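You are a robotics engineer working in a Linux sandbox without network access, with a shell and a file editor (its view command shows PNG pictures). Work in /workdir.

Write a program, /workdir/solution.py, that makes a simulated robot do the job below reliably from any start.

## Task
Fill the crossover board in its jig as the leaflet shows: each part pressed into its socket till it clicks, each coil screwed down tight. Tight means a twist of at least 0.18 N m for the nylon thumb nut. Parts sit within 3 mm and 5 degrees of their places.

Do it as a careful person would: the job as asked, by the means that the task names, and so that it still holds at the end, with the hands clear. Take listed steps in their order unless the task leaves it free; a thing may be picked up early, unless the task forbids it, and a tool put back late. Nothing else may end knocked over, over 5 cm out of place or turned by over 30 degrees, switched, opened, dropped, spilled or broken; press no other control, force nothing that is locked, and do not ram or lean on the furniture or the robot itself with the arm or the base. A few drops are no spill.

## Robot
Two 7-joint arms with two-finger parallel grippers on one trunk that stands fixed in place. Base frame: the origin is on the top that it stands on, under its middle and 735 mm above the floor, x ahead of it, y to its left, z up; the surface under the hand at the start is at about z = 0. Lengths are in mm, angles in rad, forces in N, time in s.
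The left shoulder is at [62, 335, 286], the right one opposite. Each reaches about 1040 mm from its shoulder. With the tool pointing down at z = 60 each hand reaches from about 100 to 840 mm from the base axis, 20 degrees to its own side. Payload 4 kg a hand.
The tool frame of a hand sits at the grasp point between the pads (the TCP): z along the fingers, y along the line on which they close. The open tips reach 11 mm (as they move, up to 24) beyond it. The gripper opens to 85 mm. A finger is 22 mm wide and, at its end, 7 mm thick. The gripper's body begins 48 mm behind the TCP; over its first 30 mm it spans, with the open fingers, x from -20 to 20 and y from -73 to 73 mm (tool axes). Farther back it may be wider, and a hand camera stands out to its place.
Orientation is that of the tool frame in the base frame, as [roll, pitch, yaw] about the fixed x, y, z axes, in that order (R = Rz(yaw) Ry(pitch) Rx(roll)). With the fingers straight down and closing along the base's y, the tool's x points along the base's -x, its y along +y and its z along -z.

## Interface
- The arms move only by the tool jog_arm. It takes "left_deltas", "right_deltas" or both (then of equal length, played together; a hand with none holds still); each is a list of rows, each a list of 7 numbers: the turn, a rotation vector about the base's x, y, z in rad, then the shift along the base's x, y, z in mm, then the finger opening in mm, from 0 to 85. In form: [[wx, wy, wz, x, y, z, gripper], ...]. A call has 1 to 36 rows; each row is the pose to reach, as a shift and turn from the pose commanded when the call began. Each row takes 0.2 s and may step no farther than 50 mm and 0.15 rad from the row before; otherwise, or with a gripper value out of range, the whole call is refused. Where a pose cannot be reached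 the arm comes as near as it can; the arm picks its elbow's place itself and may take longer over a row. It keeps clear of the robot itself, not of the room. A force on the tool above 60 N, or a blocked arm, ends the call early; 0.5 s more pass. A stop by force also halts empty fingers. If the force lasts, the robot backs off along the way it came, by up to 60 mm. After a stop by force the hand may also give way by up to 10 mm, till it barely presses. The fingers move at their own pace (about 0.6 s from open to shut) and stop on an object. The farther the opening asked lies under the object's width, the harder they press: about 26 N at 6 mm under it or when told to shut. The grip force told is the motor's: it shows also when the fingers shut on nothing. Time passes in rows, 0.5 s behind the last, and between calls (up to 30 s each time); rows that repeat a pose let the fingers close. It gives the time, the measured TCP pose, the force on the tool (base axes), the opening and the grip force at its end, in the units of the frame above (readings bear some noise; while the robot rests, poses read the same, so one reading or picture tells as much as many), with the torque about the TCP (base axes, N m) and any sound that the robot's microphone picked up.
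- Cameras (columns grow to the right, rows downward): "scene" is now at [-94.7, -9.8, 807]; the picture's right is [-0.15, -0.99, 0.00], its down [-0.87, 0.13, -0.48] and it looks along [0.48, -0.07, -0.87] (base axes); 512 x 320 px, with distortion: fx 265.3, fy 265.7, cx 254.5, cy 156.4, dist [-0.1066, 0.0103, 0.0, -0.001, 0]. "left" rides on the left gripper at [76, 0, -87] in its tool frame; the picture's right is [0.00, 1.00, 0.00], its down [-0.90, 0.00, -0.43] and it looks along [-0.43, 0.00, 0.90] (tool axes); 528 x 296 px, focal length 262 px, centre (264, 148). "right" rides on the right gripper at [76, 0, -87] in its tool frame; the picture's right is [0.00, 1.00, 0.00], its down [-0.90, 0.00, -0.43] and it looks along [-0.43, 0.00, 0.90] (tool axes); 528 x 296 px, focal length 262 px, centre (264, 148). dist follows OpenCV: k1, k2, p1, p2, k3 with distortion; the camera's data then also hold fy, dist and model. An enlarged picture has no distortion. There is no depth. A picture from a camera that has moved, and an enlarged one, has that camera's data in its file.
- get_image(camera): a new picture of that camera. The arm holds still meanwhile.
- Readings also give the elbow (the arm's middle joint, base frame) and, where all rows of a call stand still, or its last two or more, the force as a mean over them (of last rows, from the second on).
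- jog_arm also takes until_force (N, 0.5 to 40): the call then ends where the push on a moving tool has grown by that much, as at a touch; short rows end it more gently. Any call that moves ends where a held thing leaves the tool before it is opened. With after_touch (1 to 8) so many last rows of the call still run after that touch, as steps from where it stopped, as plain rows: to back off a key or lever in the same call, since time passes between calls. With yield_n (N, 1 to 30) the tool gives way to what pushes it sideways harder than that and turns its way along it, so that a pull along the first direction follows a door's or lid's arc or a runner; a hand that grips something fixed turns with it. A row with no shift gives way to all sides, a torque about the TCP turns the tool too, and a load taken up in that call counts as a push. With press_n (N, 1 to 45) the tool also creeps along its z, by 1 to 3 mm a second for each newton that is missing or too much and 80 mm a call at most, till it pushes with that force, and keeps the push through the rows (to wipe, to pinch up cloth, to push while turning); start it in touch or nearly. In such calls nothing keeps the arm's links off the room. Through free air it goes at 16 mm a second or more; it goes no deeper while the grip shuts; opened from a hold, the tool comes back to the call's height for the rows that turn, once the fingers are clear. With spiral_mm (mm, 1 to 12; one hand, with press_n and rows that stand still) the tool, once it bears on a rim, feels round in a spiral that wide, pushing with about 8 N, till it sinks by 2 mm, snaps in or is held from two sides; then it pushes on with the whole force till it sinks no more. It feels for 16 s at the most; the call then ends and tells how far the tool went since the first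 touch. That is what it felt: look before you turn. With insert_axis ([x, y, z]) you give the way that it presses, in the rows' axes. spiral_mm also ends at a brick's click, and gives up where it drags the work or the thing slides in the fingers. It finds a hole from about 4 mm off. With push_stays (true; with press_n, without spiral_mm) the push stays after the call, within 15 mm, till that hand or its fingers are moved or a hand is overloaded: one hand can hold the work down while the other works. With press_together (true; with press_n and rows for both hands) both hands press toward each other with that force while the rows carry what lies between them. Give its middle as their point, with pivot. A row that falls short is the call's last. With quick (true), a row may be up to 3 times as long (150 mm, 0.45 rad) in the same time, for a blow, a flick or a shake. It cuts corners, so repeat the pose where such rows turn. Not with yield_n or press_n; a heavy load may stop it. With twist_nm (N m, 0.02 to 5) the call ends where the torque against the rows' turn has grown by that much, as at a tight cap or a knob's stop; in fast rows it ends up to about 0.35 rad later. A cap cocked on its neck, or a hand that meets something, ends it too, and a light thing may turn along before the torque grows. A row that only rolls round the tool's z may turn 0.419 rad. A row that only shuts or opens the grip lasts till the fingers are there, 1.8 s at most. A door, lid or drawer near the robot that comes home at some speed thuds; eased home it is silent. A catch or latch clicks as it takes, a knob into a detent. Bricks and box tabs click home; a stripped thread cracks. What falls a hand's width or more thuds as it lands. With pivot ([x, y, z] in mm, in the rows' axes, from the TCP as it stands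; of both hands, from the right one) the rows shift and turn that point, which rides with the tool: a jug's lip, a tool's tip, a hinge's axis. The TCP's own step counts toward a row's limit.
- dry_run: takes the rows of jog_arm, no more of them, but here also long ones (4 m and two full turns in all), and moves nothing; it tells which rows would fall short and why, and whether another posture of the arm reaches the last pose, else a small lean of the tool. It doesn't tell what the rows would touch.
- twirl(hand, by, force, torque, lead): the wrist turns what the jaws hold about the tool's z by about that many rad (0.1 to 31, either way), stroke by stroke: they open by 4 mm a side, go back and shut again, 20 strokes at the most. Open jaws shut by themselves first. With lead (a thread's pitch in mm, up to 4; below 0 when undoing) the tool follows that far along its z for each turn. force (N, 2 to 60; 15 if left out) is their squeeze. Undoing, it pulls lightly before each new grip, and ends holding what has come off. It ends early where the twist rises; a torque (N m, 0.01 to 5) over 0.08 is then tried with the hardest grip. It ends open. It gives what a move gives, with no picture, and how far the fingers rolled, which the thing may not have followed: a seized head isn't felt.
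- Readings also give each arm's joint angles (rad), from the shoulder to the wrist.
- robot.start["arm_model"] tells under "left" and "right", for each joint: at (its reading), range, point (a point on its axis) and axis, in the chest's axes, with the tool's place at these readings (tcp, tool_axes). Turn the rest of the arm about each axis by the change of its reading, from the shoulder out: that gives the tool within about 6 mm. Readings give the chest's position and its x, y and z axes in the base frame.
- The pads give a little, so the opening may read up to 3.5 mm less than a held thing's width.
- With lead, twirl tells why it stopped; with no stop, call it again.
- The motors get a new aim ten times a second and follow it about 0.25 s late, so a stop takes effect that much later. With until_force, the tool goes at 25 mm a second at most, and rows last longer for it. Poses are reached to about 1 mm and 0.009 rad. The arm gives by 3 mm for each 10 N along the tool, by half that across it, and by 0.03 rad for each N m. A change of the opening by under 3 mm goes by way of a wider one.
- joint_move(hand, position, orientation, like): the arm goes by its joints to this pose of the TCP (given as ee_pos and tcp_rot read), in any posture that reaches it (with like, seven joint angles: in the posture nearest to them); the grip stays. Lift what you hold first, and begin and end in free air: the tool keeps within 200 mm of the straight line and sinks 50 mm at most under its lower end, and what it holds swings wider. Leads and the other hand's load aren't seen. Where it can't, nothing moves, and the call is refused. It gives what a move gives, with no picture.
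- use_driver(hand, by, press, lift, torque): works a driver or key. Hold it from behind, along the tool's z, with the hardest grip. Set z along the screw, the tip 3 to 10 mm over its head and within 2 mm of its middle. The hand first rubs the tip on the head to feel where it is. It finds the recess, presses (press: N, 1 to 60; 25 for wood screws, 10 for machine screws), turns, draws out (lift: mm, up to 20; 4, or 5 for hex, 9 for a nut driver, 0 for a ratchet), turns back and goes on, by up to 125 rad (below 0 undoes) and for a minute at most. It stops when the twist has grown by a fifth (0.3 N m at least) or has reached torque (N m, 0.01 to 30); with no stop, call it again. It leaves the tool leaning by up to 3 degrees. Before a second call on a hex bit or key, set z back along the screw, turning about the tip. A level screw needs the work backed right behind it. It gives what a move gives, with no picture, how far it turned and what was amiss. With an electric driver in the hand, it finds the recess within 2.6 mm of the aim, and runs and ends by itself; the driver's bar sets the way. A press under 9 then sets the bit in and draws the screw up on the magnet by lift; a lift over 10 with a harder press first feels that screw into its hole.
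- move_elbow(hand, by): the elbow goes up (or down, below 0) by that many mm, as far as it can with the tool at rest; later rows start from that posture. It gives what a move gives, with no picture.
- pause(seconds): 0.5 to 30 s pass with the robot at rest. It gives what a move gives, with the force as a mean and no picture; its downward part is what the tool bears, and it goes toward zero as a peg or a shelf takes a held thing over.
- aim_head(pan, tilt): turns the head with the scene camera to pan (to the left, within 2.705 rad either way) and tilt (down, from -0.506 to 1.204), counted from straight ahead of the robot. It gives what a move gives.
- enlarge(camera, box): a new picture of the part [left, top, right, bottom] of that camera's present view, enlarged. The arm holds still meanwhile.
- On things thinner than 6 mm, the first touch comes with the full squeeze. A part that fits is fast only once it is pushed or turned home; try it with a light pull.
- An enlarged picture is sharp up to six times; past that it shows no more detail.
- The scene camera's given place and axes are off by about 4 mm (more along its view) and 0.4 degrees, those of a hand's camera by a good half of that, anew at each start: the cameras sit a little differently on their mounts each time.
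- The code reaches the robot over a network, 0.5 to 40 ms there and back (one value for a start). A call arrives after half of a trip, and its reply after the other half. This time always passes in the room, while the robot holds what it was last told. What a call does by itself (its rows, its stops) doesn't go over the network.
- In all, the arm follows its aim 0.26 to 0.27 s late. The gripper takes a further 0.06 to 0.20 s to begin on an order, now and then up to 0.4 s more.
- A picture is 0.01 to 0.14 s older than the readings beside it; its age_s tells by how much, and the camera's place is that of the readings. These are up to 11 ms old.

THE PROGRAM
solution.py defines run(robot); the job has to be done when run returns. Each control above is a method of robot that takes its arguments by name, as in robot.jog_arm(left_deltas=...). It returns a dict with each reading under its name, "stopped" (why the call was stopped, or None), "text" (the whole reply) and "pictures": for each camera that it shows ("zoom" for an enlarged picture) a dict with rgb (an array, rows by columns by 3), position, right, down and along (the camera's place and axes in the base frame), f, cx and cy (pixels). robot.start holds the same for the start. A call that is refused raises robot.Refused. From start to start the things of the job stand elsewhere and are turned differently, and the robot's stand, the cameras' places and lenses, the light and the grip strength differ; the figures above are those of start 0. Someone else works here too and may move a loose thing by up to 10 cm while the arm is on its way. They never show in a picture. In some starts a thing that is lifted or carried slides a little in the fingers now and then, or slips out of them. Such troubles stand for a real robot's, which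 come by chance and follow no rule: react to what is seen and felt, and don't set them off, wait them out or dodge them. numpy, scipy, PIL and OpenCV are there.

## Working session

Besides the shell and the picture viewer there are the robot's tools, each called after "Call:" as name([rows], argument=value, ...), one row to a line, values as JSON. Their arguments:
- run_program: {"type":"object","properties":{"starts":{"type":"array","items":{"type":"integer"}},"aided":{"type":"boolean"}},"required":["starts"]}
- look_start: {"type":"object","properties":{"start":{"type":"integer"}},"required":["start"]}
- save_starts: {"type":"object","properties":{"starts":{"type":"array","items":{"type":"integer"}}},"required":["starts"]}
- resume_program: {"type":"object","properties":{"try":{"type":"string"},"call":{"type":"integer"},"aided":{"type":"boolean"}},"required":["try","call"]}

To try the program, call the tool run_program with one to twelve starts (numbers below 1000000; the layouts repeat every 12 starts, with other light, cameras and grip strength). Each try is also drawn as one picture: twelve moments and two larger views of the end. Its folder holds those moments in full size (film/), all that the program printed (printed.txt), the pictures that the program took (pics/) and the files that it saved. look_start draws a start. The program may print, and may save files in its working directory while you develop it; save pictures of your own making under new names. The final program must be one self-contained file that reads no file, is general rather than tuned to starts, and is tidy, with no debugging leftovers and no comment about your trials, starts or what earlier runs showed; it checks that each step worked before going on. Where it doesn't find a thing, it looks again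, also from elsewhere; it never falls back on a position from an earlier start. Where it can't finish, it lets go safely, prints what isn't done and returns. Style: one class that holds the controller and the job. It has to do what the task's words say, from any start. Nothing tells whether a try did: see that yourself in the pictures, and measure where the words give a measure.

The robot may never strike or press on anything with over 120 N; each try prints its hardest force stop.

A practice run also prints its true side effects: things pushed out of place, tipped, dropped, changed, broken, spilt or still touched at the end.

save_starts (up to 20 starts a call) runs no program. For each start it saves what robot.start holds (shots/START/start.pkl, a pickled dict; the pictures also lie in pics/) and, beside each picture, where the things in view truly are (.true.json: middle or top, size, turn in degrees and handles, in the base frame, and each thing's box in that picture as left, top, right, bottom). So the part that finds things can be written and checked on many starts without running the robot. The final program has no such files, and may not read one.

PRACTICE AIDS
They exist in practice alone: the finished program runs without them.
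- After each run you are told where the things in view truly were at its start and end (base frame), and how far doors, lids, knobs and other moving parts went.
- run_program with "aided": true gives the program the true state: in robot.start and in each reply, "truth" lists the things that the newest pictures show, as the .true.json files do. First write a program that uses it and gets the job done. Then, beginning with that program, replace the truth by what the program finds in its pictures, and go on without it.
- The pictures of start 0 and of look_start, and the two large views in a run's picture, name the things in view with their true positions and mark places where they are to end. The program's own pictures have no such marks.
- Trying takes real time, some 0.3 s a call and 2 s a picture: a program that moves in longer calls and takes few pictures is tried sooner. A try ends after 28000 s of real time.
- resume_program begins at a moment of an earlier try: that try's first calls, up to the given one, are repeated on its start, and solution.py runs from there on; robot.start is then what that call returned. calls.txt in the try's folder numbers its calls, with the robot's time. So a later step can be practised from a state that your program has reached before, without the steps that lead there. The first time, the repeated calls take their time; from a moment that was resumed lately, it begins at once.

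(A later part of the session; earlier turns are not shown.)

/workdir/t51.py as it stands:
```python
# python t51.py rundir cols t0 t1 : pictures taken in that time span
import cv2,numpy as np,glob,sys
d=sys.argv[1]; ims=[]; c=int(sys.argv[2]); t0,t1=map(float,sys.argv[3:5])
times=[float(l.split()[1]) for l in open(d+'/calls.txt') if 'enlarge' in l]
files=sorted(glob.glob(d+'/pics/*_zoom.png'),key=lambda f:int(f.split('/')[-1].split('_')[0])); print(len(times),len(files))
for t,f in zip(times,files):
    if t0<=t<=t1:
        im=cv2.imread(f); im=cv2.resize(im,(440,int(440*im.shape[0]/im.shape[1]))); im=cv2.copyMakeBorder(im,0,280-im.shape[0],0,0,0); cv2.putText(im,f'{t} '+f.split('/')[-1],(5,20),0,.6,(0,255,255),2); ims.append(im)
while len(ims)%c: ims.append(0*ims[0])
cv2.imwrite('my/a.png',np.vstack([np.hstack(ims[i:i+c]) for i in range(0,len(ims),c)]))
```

Call:
run_program(starts=[76,77,78,79,80,81,82,83,84,85,86,87], aided=false)

```text
start 76: the program ran to its end; ended at 2634 s after 1384 calls; force stops 0; side effects: none; picture: runs/027_start76/film.png
truly, at the start (base frame, mm): large copper coil middle [412.0, 164.0, 12.0], turned -30.0 degrees; medium copper coil middle [433.0, 272.0, 10.0], turned 43.0 degrees; small copper coil middle [47.0, 134.0, 9.0], turned -78.0 degrees; blue capacitor middle [310.0, 343.0, 10.0], turned -8.0 degrees; ceramic resistor middle [73.0, 196.0, 6.0], turned -114.0 degrees; yellow capacitor middle [285.0, -541.0, 9.0], turned -116.0 degrees; ceramic resistor middle [424.0, 67.0, 6.0], turned -23.0 degrees; yellow capacitor middle [437.0, 4.0, 12.0], turned 175.0 degrees; blue capacitor middle [316.0, -592.0, 10.0], turned -76.0 degrees; green terminal block middle [302.0, -283.0, 7.0], turned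 -104.0 degrees; red capacitor middle [459.0, 55.0, 6.0], turned -105.0 degrees; plug-in fuse middle [183.0, -208.0, 5.0], turned -129.0 degrees; grey terminal block middle [467.0, -66.0, 7.0], turned 127.0 degrees; red capacitor middle [276.0, 287.0, 10.0], turned -179.0 degrees; grey terminal block middle [436.0, 377.0, 7.0], turned 37.0 degrees; nylon thumb nut middle [144.0, -204.0, 7.0], turned -40.0 degrees
truly, at the end (base frame, mm): large copper coil middle [372.0, -33.0, 26.0], turned -43.0 degrees; medium copper coil middle [371.0, -121.0, 24.0], turned -12.0 degrees; small copper coil middle [372.0, -206.0, 22.0], turned -156.0 degrees; blue capacitor middle [315.0, -234.0, 35.0], turned -90.0 degrees; ceramic resistor middle [316.0, -44.0, 26.0], turned -90.0 degrees; yellow capacitor middle [315.0, -196.0, 32.0], turned -90.0 degrees; ceramic resistor middle [315.0, -158.0, 26.0], turned -90.0 degrees; ceramic resistor middle [315.0, -120.0, 26.0], turned 90.0 degrees; yellow capacitor middle [315.0, -82.0, 32.0], turned 90.0 degrees; blue capacitor middle [316.0, -6.0, 35.0], turned 90.0 degrees; green terminal block middle [267.0, -10.0, 26.0], turned 90.0 degrees; red capacitor middle [267.0, -54.0, 28.0], turned 90.0 degrees; plug-in fuse middle [267.0, -98.0, 26.0], turned 90.0 degrees; grey terminal block middle [267.0, -142.0, 26.0], turned 90.0 degrees; red capacitor middle [267.0, -186.0, 28.0], turned 90.0 degrees; grey terminal block middle [267.0, -230.0, 26.0], turned -90.0 degrees
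Trouble at 345 s: the left hand closed to 15 mm on a width of 24 mm.
Trouble at 2373 s: the grey terminal block slipped out of the left hand.

start 77: the program ran to its end; ended at 2328 s after 1290 calls; force stops 0; side effects: none; picture: runs/027_start77/film.png
truly, at the start (base frame, mm): large copper coil middle [303.0, 315.0, 12.0], turned -35.0 degrees; medium copper coil middle [399.0, 332.0, 10.0], turned -74.0 degrees; small copper coil middle [414.0, 39.0, 9.0], turned -125.0 degrees; blue capacitor middle [444.0, -149.0, 10.0], turned 99.0 degrees; ceramic resistor middle [141.0, -79.0, 6.0], turned 118.0 degrees; yellow capacitor middle [454.0, -434.0, 9.0], turned -49.0 degrees; ceramic resistor middle [475.0, 227.0, 6.0], turned -80.0 degrees; yellow capacitor middle [149.0, -160.0, 15.0], turned 112.0 degrees; blue capacitor middle [43.0, -495.0, 10.0], turned 134.0 degrees; green terminal block middle [382.0, -338.0, 7.0], turned 137.0 degrees; red capacitor middle [184.0, -175.0, 6.0], turned -146.0 degrees; plug-in fuse middle [406.0, -551.0, 5.0], turned -166.0 degrees; grey terminal block middle [203.0, -256.0, 7.0], turned 87.0 degrees; red capacitor middle [70.0, 44.0, 6.0], turned -34.0 degrees; grey terminal block middle [441.0, 118.0, 7.0], turned 22.0 degrees; nylon thumb nut middle [430.0, -497.0, 7.0], turned -96.0 degrees
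truly, at the end (base frame, mm): large copper coil middle [372.0, -83.0, 26.0], turned -59.0 degrees; medium copper coil middle [372.0, -171.0, 24.0], turned -153.0 degrees; small copper coil middle [372.0, -256.0, 22.0], turned -144.0 degrees; blue capacitor middle [315.0, -285.0, 35.0], turned -90.0 degrees; ceramic resistor middle [315.0, -95.0, 26.0], turned 90.0 degrees; yellow capacitor middle [315.0, -247.0, 32.0], turned 90.0 degrees; ceramic resistor middle [315.0, -171.0, 26.0], turned 90.0 degrees; ceramic resistor middle [315.0, -209.0, 26.0], turned 90.0 degrees; yellow capacitor middle [315.0, -133.0, 32.0], turned 90.0 degrees; blue capacitor middle [315.0, -57.0, 35.0], turned 90.0 degrees; green terminal block middle [267.0, -60.0, 26.0], turned 90.0 degrees; red capacitor middle [267.0, -105.0, 28.0], turned 90.0 degrees; plug-in fuse middle [267.0, -149.0, 26.0], turned -90.0 degrees; grey terminal block middle [267.0, -280.0, 26.0], turned 90.0 degrees; red capacitor middle [267.0, -237.0, 28.0], turned 90.0 degrees; grey terminal block middle [267.0, -192.0, 26.0], turned -90.0 degrees
Trouble at 1501 s: the yellow capacitor isn't where it was.

start 78: the program ran to its end; ended at 2248 s after 1227 calls; force stops 0; side effects: none; picture: runs/027_start78/film.png
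truly, at the start (base frame, mm): large copper coil middle [430.0, 61.0, 12.0], turned -155.0 degrees; medium copper coil middle [448.0, 223.0, 10.0], turned 140.0 degrees; small copper coil middle [161.0, -137.0, 9.0], turned -36.0 degrees; blue capacitor middle [351.0, 287.0, 10.0], turned 11.0 degrees; ceramic resistor middle [75.0, 125.0, 6.0], turned -46.0 degrees; yellow capacitor middle [462.0, -430.0, 9.0], turned 127.0 degrees; ceramic resistor middle [392.0, 145.0, 6.0], turned 174.0 degrees; ceramic resistor middle [441.0, -257.0, 6.0], turned 73.0 degrees; yellow capacitor middle [148.0, 236.0, 9.0], turned -110.0 degrees; blue capacitor middle [365.0, -392.0, 10.0], turned -75.0 degrees; green terminal block middle [164.0, -221.0, 7.0], turned -114.0 degrees; red capacitor middle [277.0, 7.0, 6.0], turned 178.0 degrees; plug-in fuse middle [373.0, -489.0, 5.0], turned -103.0 degrees; red capacitor middle [431.0, 133.0, 6.0], turned -107.0 degrees; grey terminal block middle [388.0, 217.0, 7.0], turned -49.0 degrees; nylon thumb nut middle [445.0, -301.0, 7.0], turned -169.0 degrees
truly, at the end (base frame, mm): large copper coil middle [372.0, -83.0, 26.0], turned 180.0 degrees; medium copper coil middle [372.0, -171.0, 24.0], turned 96.0 degrees; small copper coil middle [372.0, -256.0, 22.0], turned -9.0 degrees; blue capacitor middle [315.0, -284.0, 35.0], turned -90.0 degrees; ceramic resistor middle [315.0, -208.0, 26.0], turned 90.0 degrees; yellow capacitor middle [315.0, -246.0, 32.0], turned 90.0 degrees; ceramic resistor middle [315.0, -94.0, 26.0], turned 90.0 degrees; ceramic resistor middle [315.0, -170.0, 26.0], turned -90.0 degrees; yellow capacitor middle [315.0, -132.0, 32.0], turned 90.0 degrees; blue capacitor middle [315.0, -56.0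, 35.0], turned 90.0 degrees; green terminal block middle [267.0, -60.0, 26.0], turned 90.0 degrees; red capacitor middle [267.0, -237.0, 28.0], turned -90.0 degrees; plug-in fuse middle [267.0, -149.0, 26.0], turned 90.0 degrees; grey terminal block middle [267.0, -280.0, 26.0], turned -90.0 degrees; red capacitor middle [267.0, -105.0, 28.0], turned -90.0 degrees; grey terminal block middle [267.0, -192.0, 26.0], turned -90.0 degrees
Trouble at 242 s: the small coil isn't where it was.

start 79: the program ran to its end; ended at 2446 s after 1379 calls; force stops 0; side effects: none; picture: runs/027_start79/film.png
truly, at the start (base frame, mm): large copper coil middle [439.0, 63.0, 12.0], turned -152.0 degrees; medium copper coil middle [49.0, 104.0, 10.0], turned 100.0 degrees; small copper coil middle [435.0, 243.0, 9.0], turned 171.0 degrees; blue capacitor middle [119.0, 76.0, 10.0], turned -127.0 degrees; ceramic resistor middle [456.0, -35.0, 6.0], turned -109.0 degrees; yellow capacitor middle [98.0, -224.0, 9.0], turned 144.0 degrees; ceramic resistor middle [434.0, 357.0, 6.0], turned 72.0 degrees; ceramic resistor middle [387.0, -461.0, 6.0], turned 134.0 degrees; yellow capacitor middle [376.0, 231.0, 9.0], turned -178.0 degrees; green terminal block middle [408.0, -517.0, 7.0], turned 37.0 degrees; red capacitor middle [329.0, 273.0, 6.0], turned -62.0 degrees; plug-in fuse middle [468.0, -351.0, 5.0], turned -101.0 degrees; grey terminal block middle [212.0, -281.0, 7.0], turned 66.0 degrees; red capacitor middle [146.0, -50.0, 6.0], turned -69.0 degrees; grey terminal block middle [311.0, 302.0, 7.0], turned 25.0 degrees; nylon thumb nut middle [191.0, -140.0, 7.0], turned 78.0 degrees
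truly, at the end (base frame, mm): large copper coil middle [371.0, -83.0, 26.0], turned 173.0 degrees; medium copper coil middle [372.0, -171.0, 24.0], turned 41.0 degrees; small copper coil middle [372.0, -256.0, 22.0], turned 121.0 degrees; blue capacitor middle [315.0, -284.0, 35.0], turned -90.0 degrees; ceramic resistor middle [315.0, -170.0, 26.0], turned 90.0 degrees; yellow capacitor middle [315.0, -246.0, 32.0], turned -90.0 degrees; ceramic resistor middle [315.0, -94.0, 26.0], turned 90.0 degrees; ceramic resistor middle [315.0, -208.0, 26.0], turned 90.0 degrees; yellow capacitor middle [315.0, -132.0, 32.0], turned -90.0 degrees; blue capacitor middle [315.0, -56.0, 35.0], turned 90.0 degrees; green terminal block middle [267.0, -60.0, 26.0], turned 90.0 degrees; red capacitor middle [267.0, -104.0, 28.0], turned 90.0 degrees; plug-in fuse middle [267.0, -149.0, 26.0], turned -90.0 degrees; grey terminal block middle [267.0, -192.0, 26.0], turned 90.0 degrees; red capacitor middle [267.0, -236.0, 28.0], turned 90.0 degrees; grey terminal block middle [267.0, -280.0, 26.0], turned 90.0 degrees
Trouble at 235 s: the small coil has slid in the fingers.
Trouble at 1914 s: the blue capacitor doesn't click in.

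start 80: the program ran to its end; ended at 2562 s after 1522 calls; force stops 0; side effects: none; picture: runs/027_start80/film.png
truly, at the start (base frame, mm): large copper coil middle [434.0, 188.0, 12.0], turned -111.0 degrees; medium copper coil middle [94.0, -42.0, 10.0], turned -81.0 degrees; small copper coil middle [453.0, -36.0, 9.0], turned -158.0 degrees; blue capacitor middle [86.0, 80.0, 10.0], turned 71.0 degrees; ceramic resistor middle [264.0, 283.0, 6.0], turned 11.0 degrees; yellow capacitor middle [437.0, -272.0, 9.0], turned 18.0 degrees; ceramic resistor middle [138.0, 6.0, 6.0], turned -39.0 degrees; ceramic resistor middle [175.0, -404.0, 6.0], turned 177.0 degrees; yellow capacitor middle [161.0, 228.0, 9.0], turned 17.0 degrees; blue capacitor middle [451.0, -415.0, 10.0], turned 84.0 degrees; green terminal block middle [400.0, -550.0, 7.0], turned 170.0 degrees; red capacitor middle [356.0, 209.0, 6.0], turned 169.0 degrees; grey terminal block middle [431.0, -542.0, 7.0], turned 47.0 degrees; red capacitor middle [434.0, 39.0, 6.0], turned -14.0 degrees; grey terminal block middle [193.0, -85.0, 7.0], turned -147.0 degrees; nylon thumb nut middle [165.0, -321.0, 7.0], turned 178.0 degrees
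truly, at the end (base frame, mm): large copper coil middle [373.0, -83.0, 26.0], turned -128.0 degrees; medium copper coil middle [372.0, -171.0, 24.0], turned 171.0 degrees; small copper coil middle [372.0, -256.0, 22.0], turned -179.0 degrees; blue capacitor middle [316.0, -56.0, 35.0], turned 90.0 degrees; ceramic resistor middle [315.0, -170.0, 26.0], turned -90.0 degrees; yellow capacitor middle [315.0, -132.0, 32.0], turned 90.0 degrees; ceramic resistor middle [315.0, -94.0, 26.0], turned -90.0 degrees; ceramic resistor middle [315.0, -208.0, 26.0], turned -90.0 degrees; yellow capacitor middle [315.0, -246.0, 32.0], turned 90.0 degrees; blue capacitor middle [314.0, -284.0, 35.0], turned -90.0 degrees; green terminal block middle [267.0, -60.0, 26.0], turned 90.0 degrees; red capacitor middle [267.0, -104.0, 28.0], turned 90.0 degrees; grey terminal block middle [267.0, -192.0, 26.0], turned 90.0 degrees; red capacitor middle [267.0, -236.0, 28.0], turned 90.0 degrees; grey terminal block middle [267.0, -280.0, 26.0], turned -90.0 degrees; nylon thumb nut middle [372.0, -82.0, 45.0], turned 120.0 degrees
Trouble at 192 s: the medium coil can't be made out in the left hand.
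Trouble at 194 s: the medium coil slipped out of the left hand.
Trouble at 389 s: the medium coil slipped out of the right hand.

start 81: the program ran to its end; ended at 2338 s after 1289 calls; force stops 0; side effects: none; picture: runs/027_start81/film.png
truly, at the start (base frame, mm): large copper coil middle [381.0, 238.0, 12.0], turned 131.0 degrees; medium copper coil middle [17.0, 155.0, 10.0], turned 143.0 degrees; small copper coil middle [399.0, -239.0, 9.0], turned -27.0 degrees; blue capacitor middle [163.0, 230.0, 10.0], turned 92.0 degrees; ceramic resistor middle [153.0, -39.0, 6.0], turned 140.0 degrees; yellow capacitor middle [96.0, -270.0, 9.0], turned -86.0 degrees; ceramic resistor middle [358.0, -31.0, 6.0], turned -12.0 degrees; yellow capacitor middle [124.0, 78.0, 9.0], turned -155.0 degrees; blue capacitor middle [303.0, -496.0, 10.0], turned 138.0 degrees; green terminal block middle [442.0, -586.0, 7.0], turned 112.0 degrees; red capacitor middle [365.0, 118.0, 6.0], turned -169.0 degrees; plug-in fuse middle [396.0, -307.0, 5.0], turned -38.0 degrees; grey terminal block middle [311.0, -600.0, 7.0], turned -77.0 degrees; red capacitor middle [152.0, -116.0, 6.0], turned -176.0 degrees; grey terminal block middle [327.0, -35.0, 7.0], turned -93.0 degrees; nylon thumb nut middle [68.0, -565.0, 7.0], turned -123.0 degrees
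truly, at the end (base frame, mm): large copper coil middle [322.0, -133.0, 26.0], turned 129.0 degrees; medium copper coil middle [322.0, -220.0, 24.0], turned 78.0 degrees; small copper coil middle [322.0, -306.0, 22.0], turned -31.0 degrees; blue capacitor middle [266.0, -107.0, 35.0], turned -90.0 degrees; ceramic resistor middle [265.0, -144.0, 26.0], turned 90.0 degrees; yellow capacitor middle [265.0, -182.0, 32.0], turned -90.0 degrees; ceramic resistor middle [265.0, -220.0, 26.0], turned -90.0 degrees; ceramic resistor middle [265.0, -258.0, 26.0], turned -90.0 degrees; yellow capacitor middle [265.0, -296.0, 32.0], turned -90.0 degrees; blue capacitor middle [265.0, -334.0, 35.0], turned -90.0 degrees; green terminal block middle [217.0, -110.0, 26.0], turned 90.0 degrees; red capacitor middle [217.0, -155.0, 28.0], turned -90.0 degrees; plug-in fuse middle [217.0, -199.0, 26.0], turned 90.0 degrees; grey terminal block middle [217.0, -330.0, 26.0], turned 90.0 degrees; red capacitor middle [217.0, -286.0, 28.0], turned 90.0 degrees; grey terminal block middle [217.0, -242.0, 26.0], turned -90.0 degrees

start 82: the program ran to its end; ended at 2126 s after 1147 calls; force stops 0; side effects: none; picture: runs/027_start82/film.png
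truly, at the start (base frame, mm): large copper coil middle [130.0, 7.0, 12.0], turned -47.0 degrees; medium copper coil middle [335.0, 321.0, 10.0], turned 175.0 degrees; small copper coil middle [411.0, 83.0, 9.0], turned 112.0 degrees; blue capacitor middle [356.0, 165.0, 10.0], turned 89.0 degrees; ceramic resistor middle [180.0, 255.0, 11.0], turned 0.0 degrees; ceramic resistor middle [422.0, 220.0, 6.0], turned 36.0 degrees; ceramic resistor middle [389.0, -319.0, 6.0], turned 115.0 degrees; yellow capacitor middle [268.0, 321.0, 9.0], turned -170.0 degrees; blue capacitor middle [459.0, -375.0, 10.0], turned -158.0 degrees; red capacitor middle [148.0, -145.0, 6.0], turned -88.0 degrees; plug-in fuse middle [396.0, -394.0, 5.0], turned -114.0 degrees; grey terminal block middle [312.0, -282.0, 7.0], turned 171.0 degrees; red capacitor middle [380.0, 254.0, 6.0], turned 11.0 degrees; grey terminal block middle [448.0, 120.0, 7.0], turned -90.0 degrees; nylon thumb nut middle [453.0, -534.0, 7.0], turned 171.0 degrees; nylon thumb nut middle [299.0, -564.0, 7.0], turned 79.0 degrees
truly, at the end (base frame, mm): large copper coil middle [373.0, -33.0, 26.0], turned -48.0 degrees; medium copper coil middle [373.0, -121.0, 24.0], turned 119.0 degrees; small copper coil middle [372.0, -206.0, 22.0], turned 68.0 degrees; blue capacitor middle [315.0, -6.0, 35.0], turned 90.0 degrees; ceramic resistor middle [316.0, -120.0, 26.0], turned 90.0 degrees; yellow capacitor middle [315.0, -196.0, 32.0], turned 90.0 degrees; ceramic resistor middle [316.0, -44.0, 26.0], turned 90.0 degrees; ceramic resistor middle [316.0, -158.0, 26.0], turned -90.0 degrees; yellow capacitor middle [316.0, -82.0, 32.0], turned 90.0 degrees; blue capacitor middle [316.0, -235.0, 35.0],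 turned 90.0 degrees; green terminal block middle [268.0, -10.0, 26.0], turned 90.0 degrees; red capacitor middle [267.0, -187.0, 28.0], turned 90.0 degrees; grey terminal block middle [267.0, -230.0, 26.0], turned 90.0 degrees; red capacitor middle [267.0, -55.0, 28.0], turned 90.0 degrees; grey terminal block middle [267.0, -142.0, 26.0], turned 90.0 degrees; nylon thumb nut middle [372.0, -206.0, 38.0], turned -161.0 degrees

start 83: the program ran to its end; ended at 2176 s after 1181 calls; force stops 0; side effects: none; picture: runs/027_start83/film.png
truly, at the start (base frame, mm): large copper coil middle [256.0, 285.0, 12.0], turned 77.0 degrees; medium copper coil middle [417.0, 261.0, 10.0], turned 94.0 degrees; small copper coil middle [453.0, 28.0, 9.0], turned 144.0 degrees; blue capacitor middle [191.0, -230.0, 10.0], turned -90.0 degrees; ceramic resistor middle [439.0, -193.0, 6.0], turned 174.0 degrees; yellow capacitor middle [451.0, -331.0, 9.0], turned 54.0 degrees; ceramic resistor middle [191.0, 44.0, 6.0], turned -141.0 degrees; ceramic resistor middle [195.0, -385.0, 6.0], turned 82.0 degrees; yellow capacitor middle [404.0, -37.0, 9.0], turned 159.0 degrees; blue capacitor middle [181.0, -274.0, 10.0], turned 147.0 degrees; green terminal block middle [407.0, -722.0, 7.0], turned -129.0 degrees; red capacitor middle [190.0, -65.0, 6.0], turned -102.0 degrees; grey terminal block middle [149.0, -368.0, 7.0], turned 168.0 degrees; red capacitor middle [175.0, -148.0, 6.0], turned 114.0 degrees; grey terminal block middle [108.0, 188.0, 7.0], turned 3.0 degrees; nylon thumb nut middle [454.0, -491.0, 7.0], turned -176.0 degrees
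truly, at the end (base frame, mm): large copper coil middle [373.0, -132.0, 26.0], turned 38.0 degrees; medium copper coil middle [372.0, -221.0, 24.0], turned 47.0 degrees; small copper coil middle [372.0, -306.0, 22.0], turned 70.0 degrees; blue capacitor middle [316.0, -106.0, 35.0], turned -90.0 degrees; ceramic resistor middle [315.0, -258.0, 26.0], turned 90.0 degrees; yellow capacitor middle [316.0, -182.0, 32.0], turned 90.0 degrees; ceramic resistor middle [316.0, -144.0, 26.0], turned 90.0 degrees; ceramic resistor middle [316.0, -220.0, 26.0], turned 90.0 degrees; yellow capacitor middle [315.0, -296.0, 32.0], turned -90.0 degrees; blue capacitor middle [315.0, -334.0, 35.0], turned -90.0 degrees; green terminal block middle [267.0, -110.0, 26.0], turned -90.0 degrees; red capacitor middle [267.0, -154.0, 28.0], turned 90.0 degrees; grey terminal block middle [267.0, -242.0, 26.0], turned 90.0 degrees; red capacitor middle [267.0, -287.0, 28.0], turned 90.0 degrees; grey terminal block middle [267.0, -330.0, 26.0], turned 90.0 degrees; nylon thumb nut middle [372.0, -132.0, 45.0], turned 18.0 degrees

start 84: the program ran to its end; ended at 2740 s after 1640 calls; force stops 0; side effects: none; picture: runs/027_start84/film.png
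truly, at the start (base frame, mm): large copper coil middle [388.0, 143.0, 12.0], turned 136.0 degrees; medium copper coil middle [460.0, 303.0, 10.0], turned 170.0 degrees; small copper coil middle [428.0, 71.0, 9.0], turned 0.0 degrees; blue capacitor middle [144.0, -213.0, 10.0], turned -98.0 degrees; ceramic resistor middle [225.0, 277.0, 6.0], turned 73.0 degrees; yellow capacitor middle [202.0, -271.0, 9.0], turned 84.0 degrees; ceramic resistor middle [155.0, -81.0, 6.0], turned -53.0 degrees; ceramic resistor middle [151.0, -323.0, 6.0], turned 168.0 degrees; yellow capacitor middle [189.0, 143.0, 9.0], turned 177.0 degrees; blue capacitor middle [291.0, -328.0, 15.0], turned -87.0 degrees; green terminal block middle [424.0, -450.0, 7.0], turned 1.0 degrees; red capacitor middle [387.0, 299.0, 6.0], turned -113.0 degrees; plug-in fuse middle [190.0, -187.0, 5.0], turned 54.0 degrees; grey terminal block middle [468.0, -132.0, 7.0], turned -78.0 degrees; red capacitor middle [456.0, 193.0, 6.0], turned 89.0 degrees; grey terminal block middle [221.0, -105.0, 7.0], turned 95.0 degrees
truly, at the end (base frame, mm): large copper coil middle [372.0, -83.0, 26.0], turned 101.0 degrees; medium copper coil middle [372.0, -170.0, 24.0], turned 114.0 degrees; small copper coil middle [371.0, -255.0, 22.0], turned -20.0 degrees; blue capacitor middle [315.0, -284.0, 35.0], turned -90.0 degrees; ceramic resistor middle [315.0, -94.0, 26.0], turned -90.0 degrees; yellow capacitor middle [315.0, -246.0, 32.0], turned -90.0 degrees; ceramic resistor middle [315.0, -170.0, 26.0], turned -90.0 degrees; ceramic resistor middle [315.0, -208.0, 26.0], turned 90.0 degrees; yellow capacitor middle [315.0, -132.0, 32.0], turned 90.0 degrees; blue capacitor middle [316.0, -56.0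, 35.0], turned -90.0 degrees; green terminal block middle [267.0, -60.0, 26.0], turned -90.0 degrees; red capacitor middle [267.0, -236.0, 28.0], turned 90.0 degrees; plug-in fuse middle [267.0, -148.0, 26.0], turned 90.0 degrees; grey terminal block middle [267.0, -192.0, 26.0], turned -90.0 degrees; red capacitor middle [267.0, -105.0, 28.0], turned 90.0 degrees; grey terminal block middle [267.0, -280.0, 26.0], turned 89.0 degrees
Trouble at 921 s: the thumb nut doesn't get tight.
Giving up a step: no thumb nut is to be found.
Trouble at 2285 s: the fuse slipped out of the left hand.
Trouble at 2626 s: the grey terminal block slipped out of the left hand.
Not done: the thumb nut at [ 57. -85.] on the board.

start 85: the program ran to its end; ended at 2570 s after 1421 calls; force stops 0; side effects: none; picture: runs/027_start85/film.png
truly, at the start (base frame, mm): large copper coil middle [436.0, 75.0, 12.0], turned 71.0 degrees; medium copper coil middle [375.0, 171.0, 10.0], turned 57.0 degrees; small copper coil middle [357.0, 271.0, 9.0], turned 52.0 degrees; blue capacitor middle [582.0, 54.0, 10.0], turned -11.0 degrees; ceramic resistor middle [190.0, -138.0, 6.0], turned -19.0 degrees; yellow capacitor middle [431.0, -575.0, 9.0], turned -1.0 degrees; ceramic resistor middle [233.0, 1.0, 6.0], turned -106.0 degrees; ceramic resistor middle [458.0, -224.0, 6.0], turned -145.0 degrees; yellow capacitor middle [131.0, -6.0, 9.0], turned -129.0 degrees; blue capacitor middle [291.0, -334.0, 10.0], turned 68.0 degrees; red capacitor middle [137.0, -180.0, 6.0], turned 172.0 degrees; plug-in fuse middle [328.0, -347.0, 5.0], turned -161.0 degrees; grey terminal block middle [33.0, -454.0, 7.0], turned 0.0 degrees; red capacitor middle [154.0, 60.0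, 6.0], turned 19.0 degrees; grey terminal block middle [462.0, 165.0, 7.0], turned -146.0 degrees; nylon thumb nut middle [463.0, -138.0, 7.0], turned -149.0 degrees
truly, at the end (base frame, mm): large copper coil middle [371.0, -82.0, 26.0], turned 68.0 degrees; medium copper coil middle [371.0, -171.0, 24.0], turned 28.0 degrees; small copper coil middle [372.0, -255.0, 22.0], turned 6.0 degrees; blue capacitor middle [315.0, -284.0, 35.0], turned 90.0 degrees; ceramic resistor middle [315.0, -170.0, 26.0], turned 90.0 degrees; yellow capacitor middle [315.0, -246.0, 32.0], turned 90.0 degrees; ceramic resistor middle [315.0, -208.0, 26.0], turned -90.0 degrees; ceramic resistor middle [315.0, -94.0, 26.0], turned -90.0 degrees; yellow capacitor middle [315.0, -132.0, 32.0], turned 90.0 degrees; blue capacitor middle [314.0, -56.0, 35.0], turned -90.0 degrees; green terminal block middle [267.0, -60.0, 26.0], turned 90.0 degrees; red capacitor middle [267.0, -236.0, 28.0], turned 90.0 degrees; plug-in fuse middle [267.0, -148.0, 26.0], turned 90.0 degrees; grey terminal block middle [267.0, -280.0, 26.0], turned 90.0 degrees; red capacitor middle [267.0, -104.0, 28.0], turned 90.0 degrees; grey terminal block middle [267.0, -192.0, 26.0], turned 90.0 degrees
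Trouble at 103 s: the large coil isn't where it was.
Trouble at 1030 s: the right hand met something 11 mm before its grip.
Trouble at 2044 s: the fuse slipped out of the right hand.

start 86: the program ran to its end; ended at 2531 s after 1386 calls; force stops 0; side effects: none; picture: runs/027_start86/film.png
truly, at the start (base frame, mm): large copper coil middle [105.0, 79.0, 12.0], turned -168.0 degrees; medium copper coil middle [296.0, 390.0, 10.0], turned -34.0 degrees; small copper coil middle [452.0, -211.0, 9.0], turned 0.0 degrees; blue capacitor middle [150.0, 230.0, 10.0], turned -112.0 degrees; ceramic resistor middle [446.0, -10.0, 6.0], turned 125.0 degrees; yellow capacitor middle [436.0, -272.0, 12.0], turned -12.0 degrees; ceramic resistor middle [189.0, 288.0, 6.0], turned -16.0 degrees; ceramic resistor middle [373.0, -427.0, 6.0], turned 180.0 degrees; yellow capacitor middle [464.0, 75.0, 9.0], turned -114.0 degrees; blue capacitor middle [258.0, -534.0, 10.0], turned 177.0 degrees; green terminal block middle [486.0, -476.0, 7.0], turned -85.0 degrees; red capacitor middle [463.0, 145.0, 6.0], turned 118.0 degrees; plug-in fuse middle [396.0, -355.0, 5.0], turned 68.0 degrees; grey terminal block middle [153.0, -78.0, 7.0], turned -45.0 degrees; red capacitor middle [408.0, 160.0, 6.0], turned -17.0 degrees; grey terminal block middle [479.0, 239.0, 7.0], turned -121.0 degrees
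truly, at the end (base frame, mm): large copper coil middle [372.0, -31.0, 26.0], turned 152.0 degrees; medium copper coil middle [371.0, -119.0, 24.0], turned -105.0 degrees; small copper coil middle [373.0, -205.0, 22.0], turned 14.0 degrees; blue capacitor middle [315.0, -6.0, 35.0], turned 90.0 degrees; ceramic resistor middle [315.0, -158.0, 26.0], turned -90.0 degrees; yellow capacitor middle [315.0, -82.0, 32.0], turned -90.0 degrees; ceramic resistor middle [315.0, -44.0, 26.0], turned -90.0 degrees; ceramic resistor middle [315.0, -120.0, 26.0], turned -90.0 degrees; yellow capacitor middle [315.0, -196.0, 32.0], turned 90.0 degrees; blue capacitor middle [315.0, -234.0, 35.0], turned -90.0 degrees; green terminal block middle [267.0, -10.0, 26.0], turned -89.0 degrees; red capacitor middle [267.0, -54.0, 28.0], turned 90.0 degrees; plug-in fuse middle [267.0, -98.0, 26.0], turned 90.0 degrees; grey terminal block middle [267.0, -230.0, 26.0], turned 90.0 degrees; red capacitor middle [267.0, -186.0, 28.0], turned 90.0 degrees; grey terminal block middle [267.0, -142.0, 26.0], turned -90.0 degrees
Trouble at 851 s: the thumb nut slipped out of the right hand.
Trouble at 1887 s: the blue capacitor slipped out of the left hand.

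start 87: the program ran to its end; ended at 2360 s after 1279 calls; force stops 0; side effects: none; picture: runs/027_start87/film.png
truly, at the start (base frame, mm): large copper coil middle [91.0, -60.0, 12.0], turned 2.0 degrees; medium copper coil middle [-20.0, 125.0, 10.0], turned -125.0 degrees; small copper coil middle [360.0, 108.0, 9.0], turned -26.0 degrees; blue capacitor middle [440.0, 144.0, 10.0], turned -145.0 degrees; ceramic resistor middle [124.0, -160.0, 6.0], turned -70.0 degrees; yellow capacitor middle [147.0, -283.0, 9.0], turned -176.0 degrees; ceramic resistor middle [331.0, 339.0, 6.0], turned 116.0 degrees; ceramic resistor middle [310.0, -609.0, 6.0], turned 69.0 degrees; yellow capacitor middle [261.0, 127.0, 9.0], turned 115.0 degrees; blue capacitor middle [350.0, -352.0, 10.0], turned 166.0 degrees; green terminal block middle [368.0, -487.0, 7.0], turned -80.0 degrees; red capacitor middle [389.0, -103.0, 6.0], turned 149.0 degrees; plug-in fuse middle [446.0, -542.0, 5.0], turned -149.0 degrees; grey terminal block middle [104.0, -194.0, 7.0], turned -118.0 degrees; red capacitor middle [385.0, 169.0, 6.0], turned 178.0 degrees; grey terminal block middle [324.0, 243.0, 7.0], turned 111.0 degrees
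truly, at the end (base frame, mm): large copper coil middle [322.0, -83.0, 26.0], turned 20.0 degrees; medium copper coil middle [322.0, -171.0, 24.0], turned 163.0 degrees; small copper coil middle [323.0, -255.0, 22.0], turned -56.0 degrees; blue capacitor middle [265.0, -285.0, 35.0], turned -90.0 degrees; ceramic resistor middle [265.0, -94.0, 26.0], turned -90.0 degrees; yellow capacitor middle [265.0, -246.0, 32.0], turned -90.0 degrees; ceramic resistor middle [265.0, -208.0, 26.0], turned -90.0 degrees; ceramic resistor middle [265.0, -170.0, 26.0], turned -90.0 degrees; yellow capacitor middle [265.0, -132.0, 32.0], turned 90.0 degrees; blue capacitor middle [265.0, -56.0, 35.0], turned -90.0 degrees; green terminal block middle [217.0, -60.0, 26.0], turned 90.0 degrees; red capacitor middle [217.0, -237.0, 28.0], turned -90.0 degrees; plug-in fuse middle [217.0, -149.0, 26.0], turned -90.0 degrees; grey terminal block middle [217.0, -192.0, 26.0], turned 90.0 degrees; red capacitor middle [217.0, -105.0, 28.0], turned -90.0 degrees; grey terminal block middle [217.0, -280.0, 26.0], turned 90.0 degrees
```

```bash
cd /workdir; awk '$2>760 && $2<960 {printf "%s:%s:%s  ",$1,$2,$4}' runs/027_start84/calls.txt; python t51.py runs/027_start84 4 740 945
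```

```text
343:788.9:twirl  344:790.1:jog_arm  345:791.0:jog_arm  346:791.9:jog_arm  347:792.9:jog_arm  348:804.8:twirl  349:806.0:jog_arm  350:807.1:jog_arm  351:808.2:pause  352:808.2:enlarge  353:808.3:dry_run  354:816.0:jog_arm  355:816.1:dry_run  356:818.5:jog_arm  357:819.6:pause  358:819.6:enlarge  359:819.6:dry_run  360:821.1:jog_arm  361:822.1:pause  362:822.1:enlarge  363:828.0:dry_run  364:829.7:jog_arm  365:830.7:pause  366:830.7:enlarge  367:832.1:jog_arm  368:833.7:jog_arm  369:835.0:jog_arm  370:836.1:jog_arm  371:837.6:jog_arm  372:840.1:jog_arm  373:840.1:dry_run  374:842.7:jog_arm  375:843.7:pause  376:843.8:enlarge  377:845.0:jog_arm  378:845.9:jog_arm  379:846.9:jog_arm  380:847.8:jog_arm  381:850.1:jog_arm  382:851.1:jog_arm  383:852.0:jog_arm  384:852.9:jog_arm  385:853.9:jog_arm  386:854.8:jog_arm  387:863.6:jog_arm  388:871.8:jog_arm  389:880.2:jog_arm  390:888.6:jog_arm  391:896.8:jog_arm  392:905.1:jog_arm  393:913.7:jog_arm  394:914.4:jog_arm  395:915.3:jog_arm  396:916.2:jog_arm  397:917.1:jog_arm  398:918.1:jog_arm  399:920.7:twirl  400:923.4:jog_arm  401:923.6:dry_run  402:927.5:jog_arm  403:928.5:pause  404:928.5:enlarge  405:928.6:dry_run  406:930.7:jog_arm  407:932.2:move_elbow  408:933.2:pause  409:933.2:enlarge  410:933.5:dry_run  411:935.6:jog_arm  412:936.6:pause  413:936.6:enlarge  414:936.7:dry_run  415:938.2:jog_arm  416:939.2:pause  417:939.2:enlarge  418:945.0:dry_run  419:947.5:jog_arm  420:948.5:pause  421:948.5:enlarge  422:948.5:dry_run  423:951.9:jog_arm  424:952.9:pause  425:952.9:enlarge  426:958.1:dry_run  331 331
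```

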